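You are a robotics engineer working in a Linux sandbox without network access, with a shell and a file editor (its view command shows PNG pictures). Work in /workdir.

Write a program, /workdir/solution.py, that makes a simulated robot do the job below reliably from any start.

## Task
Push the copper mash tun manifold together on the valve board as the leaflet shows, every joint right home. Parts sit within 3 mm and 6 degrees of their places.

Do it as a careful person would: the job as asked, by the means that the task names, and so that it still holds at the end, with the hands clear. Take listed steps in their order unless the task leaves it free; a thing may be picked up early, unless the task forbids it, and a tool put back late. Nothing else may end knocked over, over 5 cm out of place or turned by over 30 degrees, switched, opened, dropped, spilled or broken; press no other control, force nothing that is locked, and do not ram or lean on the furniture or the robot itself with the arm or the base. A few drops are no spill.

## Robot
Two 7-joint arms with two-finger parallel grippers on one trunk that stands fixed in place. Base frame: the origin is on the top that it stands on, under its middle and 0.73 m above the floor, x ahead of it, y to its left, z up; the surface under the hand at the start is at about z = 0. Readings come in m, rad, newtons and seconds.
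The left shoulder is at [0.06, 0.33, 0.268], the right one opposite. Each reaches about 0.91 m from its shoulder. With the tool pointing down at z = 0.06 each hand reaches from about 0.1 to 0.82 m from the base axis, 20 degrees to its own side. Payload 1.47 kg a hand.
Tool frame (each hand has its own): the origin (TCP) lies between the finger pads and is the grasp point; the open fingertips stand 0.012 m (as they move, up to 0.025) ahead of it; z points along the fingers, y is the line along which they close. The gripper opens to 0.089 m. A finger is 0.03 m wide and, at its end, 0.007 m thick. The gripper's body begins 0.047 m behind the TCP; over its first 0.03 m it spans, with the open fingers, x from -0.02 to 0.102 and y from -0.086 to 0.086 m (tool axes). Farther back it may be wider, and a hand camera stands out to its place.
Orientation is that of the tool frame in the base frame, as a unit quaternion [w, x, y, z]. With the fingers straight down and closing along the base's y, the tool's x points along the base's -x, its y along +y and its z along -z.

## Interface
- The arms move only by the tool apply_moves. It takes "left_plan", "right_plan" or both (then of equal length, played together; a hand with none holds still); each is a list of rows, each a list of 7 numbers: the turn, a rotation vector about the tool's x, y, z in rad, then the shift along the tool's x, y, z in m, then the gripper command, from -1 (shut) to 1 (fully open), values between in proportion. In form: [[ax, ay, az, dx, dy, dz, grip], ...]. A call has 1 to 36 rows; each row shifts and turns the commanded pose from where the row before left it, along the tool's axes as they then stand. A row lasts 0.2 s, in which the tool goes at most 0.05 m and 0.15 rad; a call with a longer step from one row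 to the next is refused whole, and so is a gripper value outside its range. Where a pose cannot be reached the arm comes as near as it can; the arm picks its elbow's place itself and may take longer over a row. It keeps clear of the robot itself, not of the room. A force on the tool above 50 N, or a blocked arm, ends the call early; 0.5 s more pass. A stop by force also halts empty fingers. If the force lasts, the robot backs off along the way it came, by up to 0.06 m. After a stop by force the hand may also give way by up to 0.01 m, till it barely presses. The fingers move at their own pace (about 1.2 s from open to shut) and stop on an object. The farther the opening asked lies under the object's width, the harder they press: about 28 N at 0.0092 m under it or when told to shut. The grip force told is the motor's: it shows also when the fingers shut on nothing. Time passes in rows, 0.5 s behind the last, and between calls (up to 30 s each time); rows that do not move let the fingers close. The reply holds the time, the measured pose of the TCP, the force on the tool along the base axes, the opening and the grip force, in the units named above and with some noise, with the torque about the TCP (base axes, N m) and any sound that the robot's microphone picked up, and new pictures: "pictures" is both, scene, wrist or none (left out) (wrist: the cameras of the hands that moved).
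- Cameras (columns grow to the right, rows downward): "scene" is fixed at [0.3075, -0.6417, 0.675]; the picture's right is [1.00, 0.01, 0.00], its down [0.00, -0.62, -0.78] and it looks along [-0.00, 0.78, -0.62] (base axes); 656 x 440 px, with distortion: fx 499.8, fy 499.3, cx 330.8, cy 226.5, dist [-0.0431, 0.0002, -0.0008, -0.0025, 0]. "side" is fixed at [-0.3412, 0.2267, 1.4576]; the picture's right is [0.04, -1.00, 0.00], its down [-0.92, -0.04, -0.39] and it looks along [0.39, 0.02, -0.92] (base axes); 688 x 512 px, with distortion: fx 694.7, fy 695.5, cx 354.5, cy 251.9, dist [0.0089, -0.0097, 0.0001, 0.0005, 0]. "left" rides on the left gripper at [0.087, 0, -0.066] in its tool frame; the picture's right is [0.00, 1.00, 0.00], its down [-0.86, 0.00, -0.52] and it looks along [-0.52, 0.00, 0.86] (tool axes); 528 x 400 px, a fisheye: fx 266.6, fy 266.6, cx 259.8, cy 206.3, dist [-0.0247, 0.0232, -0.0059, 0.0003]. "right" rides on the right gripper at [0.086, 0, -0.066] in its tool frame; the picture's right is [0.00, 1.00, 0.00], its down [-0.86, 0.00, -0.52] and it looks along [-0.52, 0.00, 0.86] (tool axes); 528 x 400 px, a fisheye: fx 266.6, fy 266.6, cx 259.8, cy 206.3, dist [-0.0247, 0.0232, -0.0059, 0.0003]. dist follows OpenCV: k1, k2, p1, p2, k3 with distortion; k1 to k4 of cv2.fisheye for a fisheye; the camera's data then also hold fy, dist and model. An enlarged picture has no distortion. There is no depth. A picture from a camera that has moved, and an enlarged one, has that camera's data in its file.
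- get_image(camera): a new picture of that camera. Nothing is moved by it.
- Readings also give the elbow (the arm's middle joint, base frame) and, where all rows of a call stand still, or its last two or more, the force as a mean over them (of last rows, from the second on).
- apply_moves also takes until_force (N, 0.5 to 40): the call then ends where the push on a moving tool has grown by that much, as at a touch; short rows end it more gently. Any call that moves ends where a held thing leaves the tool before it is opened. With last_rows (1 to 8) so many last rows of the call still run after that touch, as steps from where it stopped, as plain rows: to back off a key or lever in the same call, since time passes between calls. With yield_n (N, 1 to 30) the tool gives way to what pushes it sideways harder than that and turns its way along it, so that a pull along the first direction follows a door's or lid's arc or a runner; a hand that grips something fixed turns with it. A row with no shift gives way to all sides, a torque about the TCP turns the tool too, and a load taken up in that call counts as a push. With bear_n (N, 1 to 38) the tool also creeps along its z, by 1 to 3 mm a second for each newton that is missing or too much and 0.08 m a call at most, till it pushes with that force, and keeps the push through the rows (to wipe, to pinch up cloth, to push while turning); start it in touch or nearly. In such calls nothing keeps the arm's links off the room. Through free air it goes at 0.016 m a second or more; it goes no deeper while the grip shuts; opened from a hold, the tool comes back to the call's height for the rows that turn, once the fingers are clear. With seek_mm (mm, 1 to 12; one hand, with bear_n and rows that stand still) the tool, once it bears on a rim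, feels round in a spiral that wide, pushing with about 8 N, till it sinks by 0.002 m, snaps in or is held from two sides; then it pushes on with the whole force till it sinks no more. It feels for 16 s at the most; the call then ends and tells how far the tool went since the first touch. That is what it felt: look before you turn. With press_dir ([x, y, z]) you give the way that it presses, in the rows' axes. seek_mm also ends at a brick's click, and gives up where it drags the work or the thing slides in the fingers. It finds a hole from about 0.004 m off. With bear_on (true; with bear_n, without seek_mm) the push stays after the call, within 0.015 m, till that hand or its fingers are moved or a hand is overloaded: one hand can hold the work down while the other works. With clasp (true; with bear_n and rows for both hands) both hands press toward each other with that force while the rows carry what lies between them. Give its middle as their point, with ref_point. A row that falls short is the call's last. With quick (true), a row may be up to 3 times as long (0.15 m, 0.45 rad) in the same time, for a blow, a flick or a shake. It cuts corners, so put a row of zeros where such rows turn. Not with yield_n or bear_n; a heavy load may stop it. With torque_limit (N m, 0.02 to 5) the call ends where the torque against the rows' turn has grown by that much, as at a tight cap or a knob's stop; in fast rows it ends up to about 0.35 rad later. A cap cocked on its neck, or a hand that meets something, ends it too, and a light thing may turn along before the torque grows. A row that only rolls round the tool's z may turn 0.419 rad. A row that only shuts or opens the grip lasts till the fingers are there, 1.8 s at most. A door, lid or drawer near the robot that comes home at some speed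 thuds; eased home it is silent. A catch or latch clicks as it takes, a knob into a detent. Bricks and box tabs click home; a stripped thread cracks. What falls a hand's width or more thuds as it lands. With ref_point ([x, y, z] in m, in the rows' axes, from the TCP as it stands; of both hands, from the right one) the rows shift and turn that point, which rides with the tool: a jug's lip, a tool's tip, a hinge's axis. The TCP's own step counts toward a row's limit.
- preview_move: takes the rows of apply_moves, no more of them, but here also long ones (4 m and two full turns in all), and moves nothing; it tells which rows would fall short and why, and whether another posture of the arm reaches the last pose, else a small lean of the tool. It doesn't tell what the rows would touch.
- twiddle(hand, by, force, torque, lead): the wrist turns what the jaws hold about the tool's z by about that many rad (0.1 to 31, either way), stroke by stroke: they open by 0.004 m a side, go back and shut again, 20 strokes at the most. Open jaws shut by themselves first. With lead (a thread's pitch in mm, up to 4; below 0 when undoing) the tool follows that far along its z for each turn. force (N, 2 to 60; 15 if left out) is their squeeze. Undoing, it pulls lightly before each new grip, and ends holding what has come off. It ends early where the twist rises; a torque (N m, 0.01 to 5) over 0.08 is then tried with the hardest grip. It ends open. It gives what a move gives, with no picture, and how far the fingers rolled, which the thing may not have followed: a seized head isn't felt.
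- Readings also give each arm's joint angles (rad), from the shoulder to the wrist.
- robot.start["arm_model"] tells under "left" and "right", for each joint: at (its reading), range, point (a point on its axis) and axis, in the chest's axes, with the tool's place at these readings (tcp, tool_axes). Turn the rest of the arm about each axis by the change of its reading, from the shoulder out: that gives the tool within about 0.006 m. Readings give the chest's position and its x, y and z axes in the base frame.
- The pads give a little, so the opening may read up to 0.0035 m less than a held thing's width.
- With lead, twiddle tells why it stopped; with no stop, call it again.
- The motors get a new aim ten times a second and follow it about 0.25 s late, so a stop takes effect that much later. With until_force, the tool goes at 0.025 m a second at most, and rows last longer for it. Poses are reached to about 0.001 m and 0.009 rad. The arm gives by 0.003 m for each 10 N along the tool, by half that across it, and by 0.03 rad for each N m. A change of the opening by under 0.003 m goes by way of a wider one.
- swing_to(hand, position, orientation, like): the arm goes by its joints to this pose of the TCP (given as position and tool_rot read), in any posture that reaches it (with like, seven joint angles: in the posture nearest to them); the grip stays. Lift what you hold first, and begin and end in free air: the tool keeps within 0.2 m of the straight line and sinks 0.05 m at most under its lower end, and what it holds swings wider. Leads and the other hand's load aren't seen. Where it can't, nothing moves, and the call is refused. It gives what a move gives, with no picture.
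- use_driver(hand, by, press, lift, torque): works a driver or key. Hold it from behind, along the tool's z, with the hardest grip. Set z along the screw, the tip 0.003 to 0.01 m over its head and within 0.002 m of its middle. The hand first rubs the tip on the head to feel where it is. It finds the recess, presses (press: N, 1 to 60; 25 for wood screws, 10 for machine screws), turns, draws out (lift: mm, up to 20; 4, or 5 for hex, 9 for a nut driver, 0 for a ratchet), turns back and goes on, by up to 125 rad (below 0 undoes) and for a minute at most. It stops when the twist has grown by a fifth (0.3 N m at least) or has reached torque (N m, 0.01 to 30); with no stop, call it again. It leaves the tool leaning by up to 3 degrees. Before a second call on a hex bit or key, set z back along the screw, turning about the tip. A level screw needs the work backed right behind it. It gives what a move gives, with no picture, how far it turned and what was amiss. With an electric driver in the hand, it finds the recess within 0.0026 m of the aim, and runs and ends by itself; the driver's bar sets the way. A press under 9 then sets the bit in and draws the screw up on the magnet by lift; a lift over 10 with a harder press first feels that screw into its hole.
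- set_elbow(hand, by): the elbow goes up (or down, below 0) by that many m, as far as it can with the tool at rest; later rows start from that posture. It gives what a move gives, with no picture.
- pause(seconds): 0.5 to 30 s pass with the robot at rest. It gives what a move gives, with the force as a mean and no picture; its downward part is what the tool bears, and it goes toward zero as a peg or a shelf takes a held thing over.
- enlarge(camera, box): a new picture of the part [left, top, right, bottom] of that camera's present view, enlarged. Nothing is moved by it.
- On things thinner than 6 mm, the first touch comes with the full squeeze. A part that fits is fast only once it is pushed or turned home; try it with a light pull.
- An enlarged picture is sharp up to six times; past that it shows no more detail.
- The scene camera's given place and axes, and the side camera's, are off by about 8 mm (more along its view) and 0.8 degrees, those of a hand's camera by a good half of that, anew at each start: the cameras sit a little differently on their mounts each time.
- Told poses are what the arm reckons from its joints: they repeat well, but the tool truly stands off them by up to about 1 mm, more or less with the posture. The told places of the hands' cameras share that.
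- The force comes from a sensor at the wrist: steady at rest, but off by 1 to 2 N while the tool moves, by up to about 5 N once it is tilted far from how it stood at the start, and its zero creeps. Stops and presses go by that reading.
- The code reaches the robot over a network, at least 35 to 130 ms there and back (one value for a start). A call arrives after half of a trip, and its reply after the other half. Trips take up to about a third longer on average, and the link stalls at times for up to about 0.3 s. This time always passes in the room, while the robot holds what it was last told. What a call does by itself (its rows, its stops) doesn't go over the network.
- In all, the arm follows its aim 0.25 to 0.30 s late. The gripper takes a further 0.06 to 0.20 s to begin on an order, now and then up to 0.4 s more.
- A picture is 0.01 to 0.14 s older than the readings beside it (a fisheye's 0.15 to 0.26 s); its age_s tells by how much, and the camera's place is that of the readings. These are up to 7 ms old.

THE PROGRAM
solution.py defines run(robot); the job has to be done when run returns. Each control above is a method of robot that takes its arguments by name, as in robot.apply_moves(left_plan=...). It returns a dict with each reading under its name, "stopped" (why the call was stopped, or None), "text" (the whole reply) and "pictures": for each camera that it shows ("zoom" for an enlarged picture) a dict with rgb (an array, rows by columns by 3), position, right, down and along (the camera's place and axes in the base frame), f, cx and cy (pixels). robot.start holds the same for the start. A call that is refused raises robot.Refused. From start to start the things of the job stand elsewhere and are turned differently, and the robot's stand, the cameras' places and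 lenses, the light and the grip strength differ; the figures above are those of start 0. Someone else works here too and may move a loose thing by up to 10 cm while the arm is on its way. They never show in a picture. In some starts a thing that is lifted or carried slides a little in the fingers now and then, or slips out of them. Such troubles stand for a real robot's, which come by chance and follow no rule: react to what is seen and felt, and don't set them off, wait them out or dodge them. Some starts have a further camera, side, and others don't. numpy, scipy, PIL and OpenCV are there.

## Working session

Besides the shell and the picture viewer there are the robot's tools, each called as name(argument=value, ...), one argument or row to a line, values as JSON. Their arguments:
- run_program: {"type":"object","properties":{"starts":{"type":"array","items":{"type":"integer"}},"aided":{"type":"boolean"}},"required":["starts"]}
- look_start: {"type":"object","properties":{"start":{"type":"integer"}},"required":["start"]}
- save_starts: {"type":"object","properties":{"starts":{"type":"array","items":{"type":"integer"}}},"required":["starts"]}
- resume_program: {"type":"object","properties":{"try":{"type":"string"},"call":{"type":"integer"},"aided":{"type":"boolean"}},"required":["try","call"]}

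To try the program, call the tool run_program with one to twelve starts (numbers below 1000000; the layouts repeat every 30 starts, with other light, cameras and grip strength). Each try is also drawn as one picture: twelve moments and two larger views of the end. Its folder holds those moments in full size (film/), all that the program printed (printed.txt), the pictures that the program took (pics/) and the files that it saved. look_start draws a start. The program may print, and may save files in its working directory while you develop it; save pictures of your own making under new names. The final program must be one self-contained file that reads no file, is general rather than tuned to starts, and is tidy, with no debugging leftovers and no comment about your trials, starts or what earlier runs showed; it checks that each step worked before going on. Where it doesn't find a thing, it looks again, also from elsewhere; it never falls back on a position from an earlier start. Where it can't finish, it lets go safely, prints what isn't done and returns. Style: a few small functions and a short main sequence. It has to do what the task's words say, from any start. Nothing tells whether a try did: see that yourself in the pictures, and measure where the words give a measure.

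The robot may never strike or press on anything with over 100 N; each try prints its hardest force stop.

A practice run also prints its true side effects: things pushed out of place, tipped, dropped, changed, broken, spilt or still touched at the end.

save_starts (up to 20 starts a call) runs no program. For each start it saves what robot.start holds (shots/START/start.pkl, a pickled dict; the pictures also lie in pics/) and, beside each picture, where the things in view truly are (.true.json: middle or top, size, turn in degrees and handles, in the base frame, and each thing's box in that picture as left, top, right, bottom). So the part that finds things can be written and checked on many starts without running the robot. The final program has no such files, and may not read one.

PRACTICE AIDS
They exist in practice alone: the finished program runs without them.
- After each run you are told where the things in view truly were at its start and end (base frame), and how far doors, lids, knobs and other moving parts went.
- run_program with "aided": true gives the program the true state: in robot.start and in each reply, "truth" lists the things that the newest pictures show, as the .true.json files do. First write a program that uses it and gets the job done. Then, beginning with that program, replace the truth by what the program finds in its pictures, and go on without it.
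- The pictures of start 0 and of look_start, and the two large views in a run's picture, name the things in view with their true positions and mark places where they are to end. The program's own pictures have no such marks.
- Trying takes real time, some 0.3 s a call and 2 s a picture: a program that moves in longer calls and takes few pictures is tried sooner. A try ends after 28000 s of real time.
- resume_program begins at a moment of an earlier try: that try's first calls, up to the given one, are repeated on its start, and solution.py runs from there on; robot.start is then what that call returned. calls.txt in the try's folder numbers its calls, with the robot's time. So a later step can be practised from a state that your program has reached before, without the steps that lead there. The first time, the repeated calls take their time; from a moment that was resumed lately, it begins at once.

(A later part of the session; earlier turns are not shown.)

```bash
cd /workdir && cat src/40*.py src/50*.py
```

```text
# ---------------------------------------------------------------- arms

class Trouble(Exception):
    """A step did not work; the caller looks again and tries another way."""


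class OutOfReach(Trouble):
    """The arm has no way there; no harm is done."""


class Arm:
    """One arm: its kinematics, its last readings, its motions and its hand camera."""

    def __init__(self, robot, name):
        model, chest = robot.start['arm_model'][name], np.array(robot.start['chest position'])
        self.robot, self.name, self.mount, self.grip = robot, name, np.zeros(6), 1.0
        self.rest, self.limits = np.array(model['at']), np.array(model['range'])
        self.pivots, self.spindles = np.array(model['point']) + chest, np.array(model['axis'])
        self.tool = pose(np.array(model['tcp']) + chest, np.array(model['tool_axes']).T)
        self.base, self.side = self.pivots[0] * (1, 1, 0), np.sign(self.pivots[0, 1])
        self.still, self.wall, self.bumps = True, 0.0, 0
        self.cargo, self.width, self.origin = None, 0.0, None
        self.read(robot.start)
        self.aim = self.now
        self.fisheye = View(robot.start['pictures'][name], self.mount)
        self.lens = inv(self.now) @ self.fisheye.told

    def read(self, reply):
        w, x, y, z = reply[self.name + '_tool_rot']
        self.now = pose(reply[self.name + '_position'], Rotation.from_quat([x, y, z, w]).as_matrix())
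        self.joints = np.array(reply[self.name + '_joint angles'])
        self.force, self.gap = np.array(reply[self.name + '_ft_force']), reply[self.name + '_finger_gap']
        stopped = reply.get('stopped') or ''
        if stopped:
            self.aim = self.now
        if self.cargo and 'left the tool' in stopped:
            raise Trouble(f'the {self.cargo.kind} has slipped')
        return bool(stopped)

    def distance(self, point):
        return norm((point - self.base)[:2])

    def azimuth(self, point):
        return np.arctan2(*(point - self.base)[1::-1])

    def forward(self, joints):
        R, t = np.eye(3), np.zeros(3)
        pivots, spindles = np.empty((7, 3)), np.empty((7, 3))
        for i in range(7):
            pivots[i], spindles[i] = R @ self.pivots[i] + t, R @ self.spindles[i]
            R = R @ turn(self.spindles[i] * (joints[i] - self.rest[i]))
            t = pivots[i] - R @ self.pivots[i]
        return pose(t, R) @ self.tool, pivots, spindles

    def solve(self, T, joints):
        """Joint angles for a pose, near the given ones and with the same swivel; None if out of reach."""
        joints = np.array(joints, float)
        for _ in range(20):
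            now, pivots, spindles = self.forward(joints)
            miss = np.r_[T[:3, 3] - now[:3, 3], 0.3 * cv2.Rodrigues(T[:3, :3] @ now[:3, :3].T)[0].ravel()]
            if np.abs(miss).max() < 5e-4:
                joints[6] = (joints[6] + np.pi) % (2 * np.pi) - np.pi
                spare = np.minimum(joints - self.limits[:, 0], self.limits[:, 1] - joints)
                tucked = pivots[3, 1] < max(self.wall - 0.15, self.base[1] + 0.01)
                return joints if spare.min() > 0.09 and spare[6] > 0.2 and joints[3] > 0.75 and tucked else None
            J = np.vstack([np.cross(spindles, now[:3, 3] - pivots).T, 0.3 * spindles.T])
            J[:, 2] = 0
            step = J.T @ np.linalg.solve(J @ J.T + 1e-4 * np.eye(6), miss)
            joints += step / max(1, np.abs(step).max() / 0.5)
        return None

    def posture(self, *poses):
        """An elbow-up posture for the first pose from which the others are reached too, or None."""
        wrist = placed(poses[0], -0.25 * UP)
        if not 0.1 < norm(wrist - self.pivots[0]) < 0.8:
            return None
        azimuth, sense = self.azimuth(wrist), np.sign(self.spindles[0, 2])
        roll = (sense * (azimuth - heading_of(poses[0])) + np.pi) % (2 * np.pi) - np.pi
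        path = [np.array([sense * azimuth, 0.3, 0, 2.1, 0, 0.7, roll])]
        for T in poses:
            path.append(self.solve(T, path[-1]))
            if path[-1] is None or (len(path) > 2 and np.abs(path[-1] - path[-2]).max() > 1.2):
                return None
        return path[1]

    def route(self, *poses, joints=None):
        """Closely spaced poses that swings through the given ones pass, or None."""
        path, joints = [], self.joints if joints is None else joints
        for T in poses:
            goal = self.posture(T)
            if goal is None:
                return None
            count = int(np.abs(goal - joints).max() / 0.13) + 1
            path += [self.forward(joints + (goal - joints) * (i + 1) / count)[0] for i in range(count)]
            joints = goal
        return path

    def rows(self, poses, step):
        rows, last = [], self.aim
        for T in poses:
            twist, shift = angles(last[:3, :3].T @ T[:3, :3]), last[:3, :3].T @ (T[:3, 3] - last[:3, 3])
            count = int(max(1, np.ceil(norm(shift) / step), np.ceil(norm(twist) / min(0.148, 40 * step))))
            rows += [[*(twist / count), *(turn(twist * i / count).T @ shift / count), self.grip] for i in range(count)]
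            last = T
        return np.array(rows).tolist()

    def follows(self, *poses):
        """Whether the robot reckons that straight moves through the poses keep clear of its own body."""
        return 'fall short' not in self.robot.preview_move(**{self.name + '_plan': self.rows(poses, 0.048)[:36]})['text']

    def move(self, *poses, step=0.048, **options):
        """Straight moves through the poses. Tells whether they were ended early."""
        rows, self.still = self.rows(poses, step), False
        for i in range(0, len(rows), 36):
            if self.read(self.robot.apply_moves(**{self.name + '_plan': rows[i:i + 36]}, **options)):
                return True
        self.aim = between(poses[-1], self.now, 0.3)
        return False

    def creep(self, *poses, step=0.002, **options):
        """A slow move, reckoned from the measured pose so that what the arm lags is made good."""
        self.aim = self.now
        return self.move(*poses, step=step, **options)

    def ease_to(self, T, **options):
        """Creep to a pose, and again while the joints' stiffness leaves the hand short of it."""
        for _ in range(3):
            if self.creep(T, step=0.001, **options) or apart(self.now, T) < 0.0004:
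                return

    def swing_to(self, T, joints):
        """Go by the joints; this also clears whatever the commanded pose has run ahead. Tells whether it was stopped."""
        x, y, z, w = Rotation.from_matrix(T[:3, :3]).as_quat()
        reply = self.robot.swing_to(hand=self.name, position=T[:3, 3].tolist(), orientation=[w, x, y, z], like=joints.tolist())
        self.still, stopped = False, self.read(reply)
        self.aim = self.now
        return stopped

    def swing(self, T):
        """Swing to a pose and tell whether it was reached. An arm that meets something goes back."""
        before, joints = (self.now, self.joints), self.posture(T)
        try:
            stopped = self.swing_to(T, self.joints if joints is None else joints)
        except self.robot.Refused:
            return False
        if stopped:
            self.bumps += 1
            with suppress(self.robot.Refused):
                self.swing_to(*before)
            raise Trouble(f'the {self.name} arm met something')
        return self.is_at(T)

    def is_at(self, T):
        return apart(self.now, T) < 0.005 and angle_between(self.now, T) < 0.04

    def jaws(self, width):
        self.grip = float(np.clip(2 * width / FULL_OPENING - 1, -1, 1))
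        self.read(self.robot.apply_moves(**{self.name + '_plan': [[0.0] * 6 + [self.grip]]}))

    def holds(self):
        return -0.0045 < self.gap - self.width < 0.003

    def carried(self):
        return [Thing(self.cargo.kind, self.now @ self.cargo.T)] if self.cargo else []

    def balls(self, T):
        """The room that the hand and its cargo take up at a pose."""
        return np.vstack([hand_balls(T, self.gap)] + ([part_balls(self.cargo.kind, T @ self.cargo.T)] if self.cargo else []))

    def let_go(self):
        self.cargo, self.aim = None, self.now
        self.jaws(max(self.gap, self.width) + 0.008)
        self.move(over(self.aim))

    def settle(self):
        """Pictures are older than the readings, so the arm has to have stood still for a moment."""
        if not self.still:
            self.read(self.robot.pause(seconds=0.5))
        self.still = True

    def view(self, picture):
        return View(picture, self.mount, [placed(self.now, solid) for solid in hand_solids(self.gap)])

    def look(self):
        self.settle()
        return self.view(self.robot.get_image(camera=self.name)['pictures'][self.name])

    def zoom(self, point, size):
        """An enlargement of the hand camera's view, about so many metres wide around a point."""
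        self.settle()
        whole = self.fisheye
        whole.told = self.now @ self.lens
        whole.correct(self.mount)
        half = np.clip(0.5 * size * whole.focal / norm(point - whole.eye), 44, 190)
        middle = np.clip(whole.pixels(point), half, np.array(whole.rgb.shape[1::-1]) - half)
        box = np.r_[middle - half, middle + half].astype(int).tolist()
        return self.view(self.robot.enlarge(camera=self.name, box=box)['pictures']['zoom'])


# ---------------------------------------------------------------- the bench

# A step's part goes onto its host; its anchor is the last fitting before it, and -1 stands for the valve.
Step = namedtuple('Step', 'kind seat host anchor')
STEPS = [Step(kind, flat(-PITCH * i / 2, 0, AXIS - 0.0004), i - 1, max(i - 2 + i % 2, -1))
         for i, kind in enumerate(['tee', 'short pipe'] * 3 + ['elbow'])]
STEPS += [Step('drilled pipe', flat(-PITCH * i, 0.0895, AXIS, -np.pi / 2), 2 * i, 2 * i) for i in range(4)]
STEPS += [Step('stop end', flat(-PITCH * i, 0.159, AXIS, -np.pi / 2), 7 + i, 2 * i) for i in range(4)]


class Bench:
    """What is known of the room, and the moves through free air that keep clear of it."""

    def __init__(self, robot):
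        self.both = self.arms = [Arm(robot, 'left'), Arm(robot, 'right')]
        self.board = self.leaflet = self.mill = None
        self.loose, self.fitted, self.busy = [], {}, self.both[0]
        self.misses, self.visits = [], []       # the hovering poses and the parts' places that this step has tried

    def on_board(self, kind, z=0.0):
        return Thing(kind, self.board.T @ flat(z=z))

    def centre(self):
        return placed(self.board.T, CORNERS['board'].mean(0))

    def above_board(self, point, margin=0.0):
        return room(np.array([[*point[:2], 0, margin]]), [self.on_board('slab')]) < 0

    def seat(self, number):
        """Where the part of a step is pushed to: a little deeper into its joints than the drawing has it."""
        drawn = STEPS[number].seat
        return self.board.T @ shifted(drawn, OVERTRAVEL * (X + (-Y if drawn[1, 3] else Y)))

    def drift(self, number):
        """How far the part of a step lies from its seat."""
        return self.fitted[number].place - self.seat(number)[:3, 3] if number >= 0 else np.zeros(3)

    def slack(self, number, T):
        """How far a part at this pose stands out of the joints up to its anchor, how far aside and how far below."""
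        seat = self.seat(number)
        return (seat[:3, 3] + self.drift(STEPS[number].anchor) - T[:3, 3]) @ seat[:3, :3]

    def in_joint(self, number, T):
        out, aside, below = self.slack(number, T)
        return -0.008 < out < DEPTH - 0.002 and abs(aside) < 0.015 and abs(below) < 0.005 and T[:3, 0] @ self.seat(number)[:3, 0] > 0.95

    def fault(self, number):
        """How far a fitted part is from its place or from being home, whichever is worse."""
        return max(norm(self.drift(number)[:2]), self.slack(number, self.fitted[number].T)[0])

    def missing(self):
        return [number for number in range(len(STEPS)) if number not in self.fitted]

    def in_the_way(self, part, number):
        """Whether a part lies where that of a step has to go."""
        return room(part_balls(part.kind, part.T), [Thing(STEPS[number].kind, self.seat(number) @ flat(x)) for x in (0, -0.03)]) < 0.02

    def is_last(self, number):
        return all(STEPS[other].host != number for other in self.fitted)

    def telling(self):
        """The steps whose parts can be measured: all but the pipes that are covered at both ends."""
        return [number for number in sorted(self.fitted) if self.is_last(number) or not STEPS[number].kind.endswith('pipe')]

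    def in_sight(self, *without):
        """The known things that can hide a part or pass for one."""
        things = [self.leaflet, self.mill, self.on_board('valve'), self.on_board('stub', AXIS), *self.loose, *self.fitted.values()]
        return [thing for thing in things if thing and thing not in without]

    def furniture(self):
        """The tall things. Nothing is known of the room behind the farthest thing that was seen."""
        things = [Thing('trunk', pose()), *(Thing('arm base', pose(arm.base)) for arm in self.both)]
        if self.leaflet:
            back = max([self.leaflet.place[0] + 0.2] + [part.place[0] + 0.09 for part in self.loose])
            things += [Thing('wall', flat(back)), Thing('wall', flat(0, self.both[0].wall, 0, np.pi / 2))]
        return things + [thing for thing in (self.leaflet, self.mill) if thing]

    def obstacles(self, *without):
        return self.furniture() + self.in_sight(self.leaflet, self.mill, *without) + [self.on_board('slab'), self.on_board('strip')]

    def other(self, arm):
        return self.both[arm is self.both[0]]

    def travel(self, arm, goal):
        """Bring a hand to a pose in free air, after the other one has made room."""
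        self.park(self.other(arm))
        self.busy = arm
        self.fly(arm, goal)

    def park(self, arm):
        berth = hand_pose((0.42, arm.base[1], 0.74), 0, 1.3)
        if apart(arm.now, berth) > 0.02:
            self.fly(arm, berth)

    def fly(self, arm, goal):
        if arm.now[2, 3] < min(HOVER, goal[2, 3]) - 0.01:
            arm.move(backed(arm.aim, min(HOVER, goal[2, 3]) - arm.aim[2, 3]))
        if arm.is_at(goal):
            return
        things, ends = self.furniture() + [Thing('table', flat(z=0.1))], [arm.now, goal]
        margin = min(0.02, *(room(arm.balls(T), things) - 0.004 for T in ends))
        middle = at_height(between(*ends, 0.5), max(arm.now[2, 3], goal[2, 3]) + 0.03)
        gates = [hand_pose((0.33, T[1, 3], z), heading_of(S)) for z, T, S in product((0.2, 0.36), ends, ends)]
        fronts = [hand_pose(arm.base + (0.28, 0, 0.22), heading_of(T) - arm.azimuth(T[:3, 3])) for T in ends]
        detours = [[], [middle], *([gate] for gate in gates + fronts), fronts, [at_height(T, 0.36) for T in ends]]
        clear = (detour for detour in detours
                 if (path := arm.route(*detour, goal)) and all(room(arm.balls(T), things) > margin for T in path))
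        if not any(all(arm.swing(T) for T in detour + [goal]) for detour in islice(clear, 2)):
            self.misses.append((arm, goal))
            raise OutOfReach(f'the {arm.name} hand cannot get there')

    def strain(self, arm, T):
        """What it costs to work with this arm there rather than with the nearer one at an easy distance."""
        own, other = (each.distance(placed(T, -0.2 * UP)) for each in (arm, self.other(arm)))
        return 0.4 * (arm is not self.arms[0]) + 6 * max(0.25 - own, own - 0.56, 0) + 10 * max(0.23 - other, 0)

    def setbacks(self, arm, T):
        """A cost for going again to a hovering pose that has not led anywhere in this step."""
        return sum(0.6 + 0.6 * (arm is other) for other, S in self.misses if apart(T, S) < 0.025 and angle_between(T, S) < 0.4)

    def station(self, eye, heading, arms):
        """Put a hand's camera at a place, looking down. Gives the arm, or None if it cannot be done."""
        for arm, swerve, lean in product(arms, (0, 0.5, -0.5), (0.27, 0.55, 0)):
            T = hand_pose((0, 0, 0), heading(arm) + swerve, lean)
            T = shifted(T, eye - (T @ arm.lens)[:3, 3])
            if arm.posture(T) is not None and room(arm.balls(T), self.furniture()) > 0.025:
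                with suppress(OutOfReach):
                    self.travel(arm, T)
                    return arm
        return None

    def find_board(self):
        """Find the board from high up; gives the views."""
        for x, y in ((0.36, 0.2), (0.3, 0.3), (0.38, 0.1)):
            views = [arm.look() for arm in self.both
                     if self.station((x, arm.side * y, 0.45), lambda arm: -arm.side * np.pi / 2, [arm])]
            if board := views and find_board(views):
                self.move_board(board)
                return views
        raise Trouble('the valve board is not in sight')

    def move_board(self, board):
        for part in self.fitted.values():
            part.T = board.T @ inv(self.board.T) @ part.T
        self.board = board

    def track_board(self, arm):
        """The board lies loose, so its place is checked before each use."""
        board = Thing('board', self.board.T)
        good, seen = refine(board, [arm.look()], PLANAR, self.in_sight(), (8, 6, 4, 3, 2, 1.5, 1.2))[0]
        if good < 0.6 * seen:
            raise Trouble('the board is no longer where it was')
        self.move_board(board)

    def calibrate(self, arm):
        """Learn how a hand's camera sits on its mount, from the board's edges as the hand turns over two places."""
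        views, centre, near = [], self.centre(), arm is self.arms[0]
        toward = np.copysign(1, arm.base[1] - centre[1])
        for along, z in ((0.12, 0.14), (-0.1, 0.25)) if near else ((0.19, 0.14), (0.1, 0.25)):
            place = np.array([centre[0] - 0.01, centre[1] + toward * along, z])
            for swerve in np.array([-2.35, -0.8, 0.8, 2.35]) * (-1 if views else 1):
                with suppress(OutOfReach):
                    self.travel(arm, hand_pose(place, arm.azimuth(place) + swerve))
                    views.append(arm.look())
        if len(views) < 4:
            raise Trouble(f'the {arm.name} camera cannot be checked against the board')
        board, freedom = (self.board, PLANAR) if near else (Thing('board', self.board.T), SLIDING)
        refine(board, views, freedom, self.in_sight(), (12, 10, 8, 6, 4, 3, 2, 2, 1.5, 1.5), arm.mount)

    def sort_out(self, views, point, reach):
        """Add the unknown parts near a point to the loose ones; gives them."""
        found = []
        while len(found) < 6 and (part := recognise(views, point, reach, self.in_sight())):
            found.append(part)
            self.loose.append(part)
        return found

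    def scan(self, x, y):
        """Bring the list of loose parts up to date for a band across the table."""
        arms = self.arms if abs(y - self.arms[0].base[1]) < 0.5 else self.arms[::-1]
        arm = self.station(np.array([x, y, 0.4]), lambda arm: np.copysign(np.pi / 2, y - arm.base[1]), arms)
        if not arm:
            return
        view = arm.look()
        self.mill = self.mill or find_mill(view)
        elsewhere = [part for part in self.loose if abs(part.place[1] - y) > BAND]
        self.loose = elsewhere[:]
        for middle, length in copper_spots(view, self.in_sight()):
            self.sort_out([arm.zoom(middle, length + 0.08)], middle, length / 2)
        self.loose = [part for part in self.loose if part in elsewhere or abs(part.place[1] - y) < BAND + 0.02]

    def survey(self, x=0.33, shift=0.0):
        for offset in (0.5, 0.3, 0.1, -0.1, -0.3, -0.5):
            self.scan(x, self.centre()[1] + self.arms[0].side * offset + shift)

    def hover_over(self, point):
        """Bring a hand to where its camera has a close look at a point; gives the arm and a second such pose."""
        options = []
        for arm, heading, lean in product(self.arms, circle(12), (0, 0.3, 0.6, 0.9, -0.3, -0.55)):
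            T = hand_pose(point, heading, lean)
            T = T @ flat(z=(HOVER - point[2]) / T[2, 2])
            options.append((max(lean, -2 * lean) + 0.05 * angle_between(arm.now, T) + self.strain(arm, T), arm, T))
        for _, arm, T in sorted(options, key=lambda option: option[0]):
            for second in (T @ flat(y=0.06), T @ flat(y=-0.06)):
                free = min(room(arm.balls(S), self.furniture()) for S in (T, second))
                if free > 0.015 and arm.posture(T, second) is not None and not self.setbacks(arm, T):
                    with suppress(OutOfReach):
                        self.travel(arm, T)
                        return arm, second
        raise Trouble('no camera gets near enough')

    def measure(self, number):
        """Find a fitted part's exact place from close above it. One that has left its joint counts as loose again."""
        part = self.fitted[number]
        for _ in range(3):
            arm = self.hover_over(placed(part.T, -0.4 * nose(part.kind) * X))[0]
            self.track_board(arm)
            if seen := confirmed(part, arm.zoom(part.place, 2 * SPAN[part.kind] + 0.06), self.in_sight(), astray=0.012):
                break
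            self.misses.append((arm, arm.now))
        if self.is_last(number) and not (seen and self.in_joint(number, part.T)):
            self.loose.append(self.fitted.pop(number))
            raise Trouble(f'the {part.kind} is not in its joint')
        if not seen:
            raise Trouble(f'a fitted {part.kind} is not where it should be')

    def examine(self, part):
        """Recognise a loose part and those that touch it afresh from two close views; gives it, or None if it is not there."""
        self.visits.append(part.place)
        arm, second = self.hover_over(part.place)
        views = [arm.zoom(part.place, SPAN[part.kind] + 0.12)]
        arm.move(second)
        views.append(arm.zoom(part.place, SPAN[part.kind] + 0.12))
        self.loose = [other for other in self.loose if room(part_balls(other.kind, other.T), [part]) > 0.002]
        found = self.sort_out(views, at_height(part.T, np.clip(part.place[2], 0.014, 0.04))[:3, 3], SPAN[part.kind] / 2 + 0.015)
        same = min((each for each in found if each.kind == part.kind), key=lambda each: apart(each.T, part.T), default=None)
        if same and self.lies_ready(same):
            same.T = flat(*same.place[:2], BOARD_TOP + RADIUS[same.kind], heading_of(same.T))
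            refine(same, views, PLANAR, self.in_sight(same), (1.5, 1, 0.8))
        return same

    def tries(self, part):
        return sum(norm(part.place - place) < 0.025 for place in self.visits)

    def lies_ready(self, part):
        """Whether a part lies flat on the board, off the strip."""
        flat_out = flat(*part.place[:2], BOARD_TOP + RADIUS[part.kind], heading_of(part.T))
        level = part.tilt < 0.0025 / SPAN[part.kind] + 0.01 and apart(part.T, flat_out) < 0.005
        return level and self.above_board(part.place) and room(part_balls(part.kind, flat_out), [self.on_board('strip')]) > 0
```

```bash
cd /workdir && cat src/60*.py src/70*.py
```

```text
# ---------------------------------------------------------------- gripping and moving parts
# A grip closes at a point of the part, either square to a round leg or along a fixed axis.
# Each part's first grip is the one that leaves its joint free.

Grip = namedtuple('Grip', 'cost point axis round width')
ACROSS, OFFSET = LEG + SOCKET, (LEG - SOCKET) / 2
GRIPS = {
    'tee': [Grip(0, OFFSET * Y, Y, False, ACROSS), Grip(0.3, 0 * X, X, False, 2 * LEG), Grip(0.3, 0.005 * Y, UP, False, 2 * SOCKET)]
    + [Grip(0.6, 0.031 * leg, leg, True, 2 * SOCKET) for leg in (X, -X, Y)],
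    'elbow': [Grip(0, 0.01 * leg + OFFSET * other, other, False, ACROSS) for leg, other in ((X, Y), (Y, X))]
    + [Grip(0.3, 0.007 * (X + Y), UP, False, 2 * SOCKET), Grip(0.3, OFFSET * (X + Y), unit(X - Y), False, 2 ** 0.5 * ACROSS)]
    + [Grip(0.6, 0.031 * leg, leg, True, 2 * SOCKET) for leg in (X, Y)],
    'short pipe': [Grip(20 * abs(at), at * X, X, True, 2 * PIPE) for at in (-0.012, 0, 0.012, -0.024, 0.024)]
    + [Grip(0.4 + 30 * abs(at), at * Y, X, False, 0.0456) for at in (0, 0.008, -0.008)],
    'drilled pipe': [Grip(10 * abs(at), at * X, X, True, 2 * PIPE) for at in (0.03, 0, -0.03, 0.05, -0.05, 0.07, -0.07)],
    'stop end': [Grip(40 * abs(at), at * X, X, True, 2 * SOCKET) for at in (0, 0.008, -0.008)]
    + [Grip(0.4 + 30 * abs(at), at * Y, X, False, 0.0216) for at in (0, 0.008, -0.008)]
    + [Grip(0.8 + abs(skew), at * X, unit(X + skew * Y), True, 2 * SOCKET) for at in (0.012, -0.012) for skew in (0, 0.3, -0.3)],
}
LEANS = (0, 0.3, -0.3, 0.55, -0.55, -0.7, 0.8, 1.05)
Hold = namedtuple('Hold', 'cost arm T width opening')


def gripping_pose(part, grip, sense, lean):
    """The hand's pose for a grip, with the pads' lower corner a little below the point gripped."""
    axis = part.T[:3, :3] @ grip.axis
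    y = sense * (unit(np.cross(UP + 1e-6 * Y, axis)) if grip.round else axis)
    z = unit(y * y[2] - UP)
    R = np.column_stack([np.cross(y, z), y, z]) @ turn(lean * Y)
    depth = 0.0085 if part.kind in FITTINGS or lean else 0.0075
    inward = min(0.015, 0.5 * depth / max(abs(np.sin(lean)), 1e-6))
    on_pad = (np.sign(lean) * (inward - 0.015), 0, fingertip(grip.width) - (depth - inward * abs(np.sin(lean))) / np.cos(lean))
    return pose(placed(part.T, grip.point) - R @ on_pad, R)


def way_down(T):
    return [backed(T, rise) for rise in (0, 0.015, 0.03, 0.06, 0.09, 0.12)]


def reaches(arm, *poses):
    return arm.posture(over(poses[0]), *poses) is not None


def holds(bench, part, grips, leans, *without):
    """The ways in which a hand can come down on a part and grip it, the best first."""
    things, options = bench.obstacles(part, *without), []
    floor = Thing('table', flat(z=max(0, placed(part.T, CORNERS[part.kind])[:, 2].min() - 0.001)))
    for grip, sense, lean in product(grips, (1, -1), leans):
        if not grip.round and abs(part.T[2, :3] @ grip.axis) > 0.6:
            continue
        T = gripping_pose(part, grip, sense, lean)
        for spare, least in ((0.012, 0.005), (0.006, 0.001)):
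            free = min(room(hand_balls(S, grip.width + spare), things) for S in way_down(T))
            if free > least and room(hand_balls(T, grip.width + spare), [floor, part]) > 0.001:
                cost = grip.cost + 0.8 * abs(lean) + 2 * abs(T[2, 1]) + 0.002 / spare + 0.002 / free
                options += [Hold(cost + bench.strain(arm, T) + bench.setbacks(arm, over(T)), arm, T, grip.width, grip.width + spare)
                            for arm in bench.arms]
                break
    return (hold for hold in sorted(options, key=lambda hold: hold.cost) if reaches(hold.arm, hold.T))


def make_sure(arm, *poses):
    if not arm.follows(*poses):
        raise OutOfReach(f'the {arm.name} arm would meet the robot itself')


def descend(arm, T, feeling=True):
    if arm.move(T, **({'until_force': 6} if feeling else {})) or not arm.is_at(T):
        raise Trouble('the hand met something on its way down')


def grasp(bench, part, hold):
    """Grip a part after a last look at it, and note how it sits in the hand."""
    arm, relative, on_board = hold.arm, inv(part.T) @ hold.T, bench.above_board(part.place)
    bench.travel(arm, over(hold.T))
    bench.misses.append((arm, over(hold.T)))
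    if on_board:
        bench.track_board(arm)
    arm.grip = 2 * hold.opening / FULL_OPENING - 1
    make_sure(arm, hold.T)
    arm.grip = 2 * max(hold.opening, 0.05) / FULL_OPENING - 1
    descend(arm, backed(hold.T, 0.05), feeling=not on_board)
    view, expected = arm.zoom(part.place, 2 * SPAN[part.kind] + 0.03), part.place
    if not confirmed(part, view, bench.in_sight()) or (part.kind == 'stop end' and wrong_way_round(part, view)):
        raise Trouble(f'the {part.kind} does not lie as it seemed to')
    if not on_board:            # its height is uncertain, and one view tells nothing along the line of sight
        sight = unit(expected - view.eye)
        part.T = shifted(part.T, (expected - part.place) @ sight * sight)
    arm.jaws(hold.opening)
    T = part.T @ relative
    arm.creep(backed(T, 0.024), step=0.01)
    arm.creep(T, step=0.004, until_force=5)
    if apart(arm.now, T) > (0.003 if on_board else 0.006):       # a tray's edge leaves room for a shallow grip
        raise Trouble('a finger landed on something')
    arm.jaws(hold.width - 0.012)
    off = inv(T) @ arm.now       # the jaws centre the part between them; the rest of the arm's error stays
    off = pose(off[:3, 3] * (1, 0, 1), turn(angles(off[:3, :3]) * Y))
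    arm.width, arm.origin = hold.width, arm.now
    if not arm.holds():
        arm.let_go()
        raise Trouble(f'the fingers missed the {part.kind}')
    arm.cargo = Thing(part.kind, inv(relative @ off))


def release(bench, arm):
    """Let go of the cargo where it is and draw back."""
    bench.loose += arm.carried()
    arm.let_go()


def pick_up(bench, part, hold):
    """Grip a loose part and raise it a little, unless something holds it down."""
    arm = hold.arm
    grasp(bench, part, hold)
    bench.loose.remove(part)
    arm.creep(backed(arm.origin, 0.004))
    if arm.move(backed(arm.origin, 0.02), step=0.005, until_force=5):
        arm.move(arm.origin, step=0.004)
        release(bench, arm)
        raise Trouble('the part does not come up with the hand')


def carry(bench, arm, goal):
    """Take the cargo to a pose, low and at an easy pace where the way allows, so that a fall would do no harm."""
    things, ends = bench.obstacles(), [arm.now, goal]
    hang = max(T[2, 3] - arm.balls(T)[:, 2:].dot((1, -1)).min() for T in ends)
    for height in hang + np.array([0.062, 0.09, 0.13]):
        start, end = (backed(T, max(height - T[2, 3], 0)) for T in ends)
        path = [at_height(T, height) for T in arm.route(end, joints=arm.solve(start, arm.joints)) or ()]
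        sweep = (between(*pair, share) for pair in pairwise([start] + path) for share in (0.25, 0.5, 0.75, 1))
        free = path and all(room(arm.balls(T), things) > 0.004 for T in sweep)
        if free and arm.posture(*path) is not None and arm.follows(start, *path, goal):
            if arm.move(start) or arm.move(*path, step=0.035) or not arm.is_at(path[-1]):
                raise Trouble(f'the {arm.name} hand was held up on its way')
            break
    else:
        bench.travel(arm, over(goal))
        make_sure(arm, goal)
    descend(arm, goal)


def resting_places(bench, part, number):
    """Free places on the board where a part can lie flat till its step comes, the nearest to its seat first."""
    things, places = [thing for thing in bench.obstacles(part) if thing.kind not in ('slab', 'strip')], []
    seat, sooner = bench.seat(number), [step for step in bench.missing() if step < number]
    for x, y, yaw in grid([*np.arange(-6, 1) * PITCH / 2, 0.047, 0.08, 0.115], (0.062, 0.115, 0.155), circle(4)):
        T = bench.board.T @ flat(x, y, RADIUS[part.kind], yaw)
        balls = part_balls(part.kind, T)
        free = room(balls, things) > 0.01 and not any(bench.in_the_way(Thing(part.kind, T), step) for step in sooner)
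        if free and room(balls * (1, 1, 0, 0), [bench.on_board('strip', -BOARD_TOP)]) > 0.004:
            places.append((3 * apart(T, seat) + 0.4 * angle_between(T, seat), Thing(part.kind, T)))
    return [place for _, place in sorted(places, key=lambda place: place[0])]


def laying_pose(bench, part, hold, rest):
    """The hand's pose that lays a held part at a pose of rest, and how far the part then drops; or None."""
    relative = inv(part.T) @ hold.T
    bottom = part_balls(part.kind, rest)[:, 2].min()
    lowest = min(bottom, hand_balls(rest @ relative, hold.opening)[:, 2:].dot((1, -1)).min())
    T = shifted(rest @ relative, (BOARD_TOP - lowest) * UP)
    if T[2, 2] > -0.42 or not reaches(hold.arm, T):
        return None
    things = [thing for thing in bench.obstacles(part) if thing.kind != 'slab']
    balls = [np.vstack([hand_balls(S, hold.opening), part_balls(part.kind, S @ inv(relative))]) for S in way_down(T)]
    return (T, bottom - lowest) if min(room(each, things) for each in balls) > 0.003 else None


def plan_fetch(bench, part, number):
    """The best grip on a part and the hand's pose that lays it flat where it can be taken to its seat; or None.

    A part that stands or leans may be let go with a share of its tilt left, so that it topples flat.
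    """
    places, options = resting_places(bench, part, number), []
    onward = cache(lambda place: getattr(plan_join(bench, place, number, part), 'cost', 5))
    hinge = part.tilt * unit(np.cross(UP, part.T[:3, 2])) @ part.T[:3, :3]
    for hold in islice(holds(bench, part, GRIPS[part.kind], LEANS), 24):
        for share, place in product((0, 0.3, 0.6) if part.tilt > 0.3 else (0,), places):
            cost = hold.cost + 3 * share * part.tilt
            if any(option[0] < cost + 1.4 for option in options):
                break
            if laying := laying_pose(bench, part, hold, place.T @ pose(rotation=turn(share * hinge))):
                T, drop = laying
                options.append((cost + 300 * drop + bench.setbacks(hold.arm, over(T)) + onward(place), hold, T))
    return min(options, key=lambda option: option[0])[1:] if options else None


def fetch(bench, part, hold, T):
    """Carry a part to the board and lay it down there."""
    arm = hold.arm
    pick_up(bench, part, hold)
    carry(bench, arm, backed(T, 0.015))
    arm.move(shifted(T, -0.008 * UP), step=0.002, until_force=3)
    release(bench, arm)


def put_back(bench, arm):
    """Set the cargo down where it came from, or else right below the hand; feel the way in either case."""
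    with suppress(Trouble):
        carry(bench, arm, backed(arm.origin, 0.015))
    with suppress(Trouble):
        home = arm.is_at(backed(arm.origin, 0.015))
        arm.move(shifted(arm.origin, -0.003 * UP) if home else at_height(arm.now, 0.02), step=0.003, until_force=4)
    release(bench, arm)


def pushing_pose(part, way, heading, lean):
    """Shut fingers just behind a part, with their tips at the height of its middle."""
    T = hand_pose((0, 0, 0), heading, lean)
    balls = hand_balls(T, 0)[:, :3]
    tips = balls[balls[:, 2] < balls[:, 2].min() + 0.012]
    T = shifted(T, part.place - (*tips.mean(0)[:2], tips[:, 2].min() + 0.001))
    behind = (placed(part.T, CORNERS[part.kind]) @ way).min() - ((tips + T[:3, 3]) @ way).max()
    return shifted(T, (behind - 0.006) * way)


def plan_shove(bench, part):
    """An arm and its path that push a part out to where it can be gripped, by the shortest free way; or None."""
    things, shares = bench.obstacles(part), np.linspace(0, 1, 7)
    snug = min(room(part_balls(part.kind, part.T), things), 0) - 0.001
    for dearest, length, bearing in product((1.6, 3), (0.025, 0.05, 0.09, 0.13), heading_of(part.T) + circle(8)):
        way = turn(bearing * UP) @ X
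        end = Thing(part.kind, shifted(part.T, length * way))
        if (not 0.08 < end.place[0] < 0.55
                or any(room(part_balls(part.kind, between(part.T, end.T, share)), things) < snug for share in shares)
                or all(hold.cost > dearest for hold in holds(bench, end, GRIPS[part.kind], LEANS, part))):
            continue
        for aside, lean, skew, side in product((0, 0.007, -0.007), LEANS[:-1], (0, 0.25, -0.25, 0.5, -0.5), circle(4)):
            start = shifted(pushing_pose(part, way, bearing + side + skew, lean), aside * np.cross(UP, way))
            goal = shifted(start, (length + 0.006) * way)
            path = way_down(start) + [between(start, goal, share) for share in shares] + way_down(goal)
            for arm in bench.arms if all(room(hand_balls(T, 0), things) > 0.002 for T in path) else ():
                if not bench.setbacks(arm, over(start)) and reaches(arm, start, goal):
                    return arm, start, goal
    return None


def shove(bench, part, arm, start, goal):
    """Push a part along the table with shut fingers."""
    way = unit((goal - start)[:3, 3])
    bench.travel(arm, over(start))
    bench.misses.append((arm, over(start)))
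    arm.jaws(0)
    make_sure(arm, start, goal)
    descend(arm, start)
    arm.move(goal, step=0.004, until_force=8)
    part.T = shifted(part.T, max((arm.now - start)[:3, 3] @ way - 0.006, 0) * way)
    clear = shifted(arm.aim, -0.004 * way)
    arm.move(clear, over(clear))
    arm.jaws(0.05)


# ---------------------------------------------------------------- joining

# A joint has little play, so the part comes at it askew, hooks its leading edge and then straightens.
# Rows: how far its nose is past the mouth (mm), how far aside (mm), how far turned (degrees).
HOOK = np.array([(-8, 3, 20), (-3.6, 3, 20), (-1.6, 2.5, 20), (-1.6, -1.4, 20), (1.6, -1.4, 12), (4.6, -0.7, 0), (8, 0, 0)])
Joining = namedtuple('Joining', 'cost lie hold side')
SAG = pose((0, 0, -0.0004), turn(-0.047 * Y))       # of a short pipe that is held at one end only


def mouth_of(bench, number):
    """Where the joint for a step begins, as its host truly lies; its axes are those of the step's seat."""
    step = STEPS[number]
    mouth = step.seat @ flat(nose(step.kind) - DEPTH)
    host = bench.fitted[step.host].T @ inv(STEPS[step.host].seat) if step.host in bench.fitted else bench.board.T
    return flat(*(host @ mouth)[:2, 3], BOARD_TOP + mouth[2, 3], heading_of(bench.seat(number)))


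def standoff(bench, number):
    """Where a part is held while it is measured against its joint."""
    return mouth_of(bench, number) @ flat(-0.016 - nose(STEPS[number].kind), 0, 0.012)


def entry(bench, number, side):
    """The poses that take a part into its joint's mouth."""
    kind, mouth = STEPS[number].kind, mouth_of(bench, number)
    aside = side if kind.endswith('pipe') else -side
    return [mouth @ flat(past, aside * off, 0, side * yaw) @ flat(-nose(kind)) for past, off, yaw in HOOK * (1e-3, 1e-3, np.pi / 180)]


def plan_join(bench, part, number, *without):
    """For a part that lies on the board: which way round it goes in, the grip, and the side to come from; or None."""
    seat, things, options = bench.seat(number), bench.obstacles(part, *without), []
    others = [thing for thing in bench.in_sight(part, bench.fitted.get(STEPS[number].host), *without) if thing.kind != 'stub']
    leeway = {side: min(room(part_balls(part.kind, T), others) for T in entry(bench, number, side)) for side in (1, -1)}
    sides = [side for side in sorted(leeway, key=lambda side: -min(leeway[side], 0.01)) if leeway[side] > 0.002]
    for lie in part.lies():
        for hold in holds(bench, Thing(part.kind, lie), GRIPS[part.kind][:1], (0, 0.25, 0.5, -0.25), part, *without):
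            relative = inv(lie) @ hold.T
            blind = 0.8 * (relative[0, 0] < 0) - 2 * min(hold.T[2, 0], 0)      # the camera had better see the joint
            cost = hold.cost + bench.strain(hold.arm, seat @ relative) + blind + 0.1 * angle_between(lie, seat)
            for side in sides if all(cost < option.cost for option in options) else ():
                poses = [T @ relative for T in [standoff(bench, number), *entry(bench, number, side), seat]]
                if min(room(hand_balls(T, hold.opening), things) for T in poses) > 0.0015 and reaches(hold.arm, *poses):
                    options.append(Joining(cost, lie, hold, side))
                    break
    return options[-1] if options else None


def line_up(bench, arm, number):
    """Hold the cargo before its joint and measure both in one picture, unless the cargo hides the joint."""
    carry(bench, arm, backed(standoff(bench, number) @ inv(arm.cargo.T), 0.008))
    arm.creep(standoff(bench, number) @ inv(arm.cargo.T), step=0.01)
    view, part = arm.zoom(mouth_of(bench, number)[:3, 3], 0.13), arm.carried()[0]
    if not confirmed(part, view, bench.in_sight(), SLIDING) or apart(part.T, arm.carried()[0].T) > 0.0025:
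        raise Trouble(f'the {part.kind} has slid in the fingers')
    host = bench.fitted.get(STEPS[number].host) or bench.on_board('stub', AXIS)
    if arm.cargo.T[0, 0] > 0 and not confirmed(host, view, bench.in_sight() + [part], astray=0.006):
        raise Trouble('the joint is not where it should be')


def hook_in(bench, arm, number, side):
    """Feel the cargo into its joint. Where it catches, back out the same way."""
    path = [T @ inv(arm.cargo.T) for T in entry(bench, number, side)]
    arm.creep(shifted(path[0], 0.004 * UP), step=0.004)
    arm.creep(path[0])
    if arm.creep(*path[1:], step=0.0012, until_force=6):
        reached = min(range(len(path)), key=lambda i: apart(path[i], arm.now))
        arm.move(*path[max(reached - 1, 0)::-1], step=0.002)
        raise Trouble(f'the {arm.cargo.kind} catches on the rim')


def push_home(bench, arm, number):
    """Push the cargo along its seat's line to the end of its joint, let go, and measure how it lies."""
    seat, anchor = bench.seat(number), STEPS[number].anchor
    try:
        arm.ease_to(seat @ flat(max(bench.drift(anchor) @ seat[:3, 0], 0)) @ inv(arm.cargo.T), until_force=6)
    finally:
        part = arm.carried()[0]
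        bench.fitted[number] = Thing(part.kind, flat(*part.place[:2], seat[2, 3], heading_of(part.T)))
        arm.let_go()
    if part.kind == 'short pipe':
        bench.fitted[number].T = bench.fitted[number].T @ SAG
    if anchor >= 0:
        bench.measure(anchor)
    bench.measure(number)


def join(bench, part, number, joining):
    """Take a part from the board and push it onto its joint."""
    arm, part.T = joining.hold.arm, joining.lie
    if number > 0 and part.T[:3, 0] @ joining.hold.T[:3, 0] < 0:
        bench.measure(STEPS[number].host)
    pick_up(bench, part, joining.hold)
    line_up(bench, arm, number)
    hook_in(bench, arm, number, joining.side)
    push_home(bench, arm, number)


def put_right(bench, number, tolerance):
    """Measure a fitted part; if it is off, take hold of it where it lies and push it home. Tells whether it was off."""
    bench.measure(number)
    if bench.fault(number) < tolerance:
        return False
    while (anchor := STEPS[number].anchor) >= 0 and bench.drift(anchor) @ bench.seat(number)[:3, 0] > 0.001:
        number = anchor         # it has given way and taken the part along
    part = bench.fitted[number]
    grips = GRIPS[part.kind][-1:] if part.kind in FITTINGS else GRIPS[part.kind][:1]
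    pipes = [other for other in bench.fitted.values() if other.kind.endswith('pipe')]
    hold = next(holds(bench, part, grips, (0, 0.25, -0.25, 0.5), *pipes), None)
    if not hold:
        raise Trouble(f'no grip on a fitted {part.kind} is free')
    grasp(bench, part, hold)
    push_home(bench, hold.arm, number)
    return True
```

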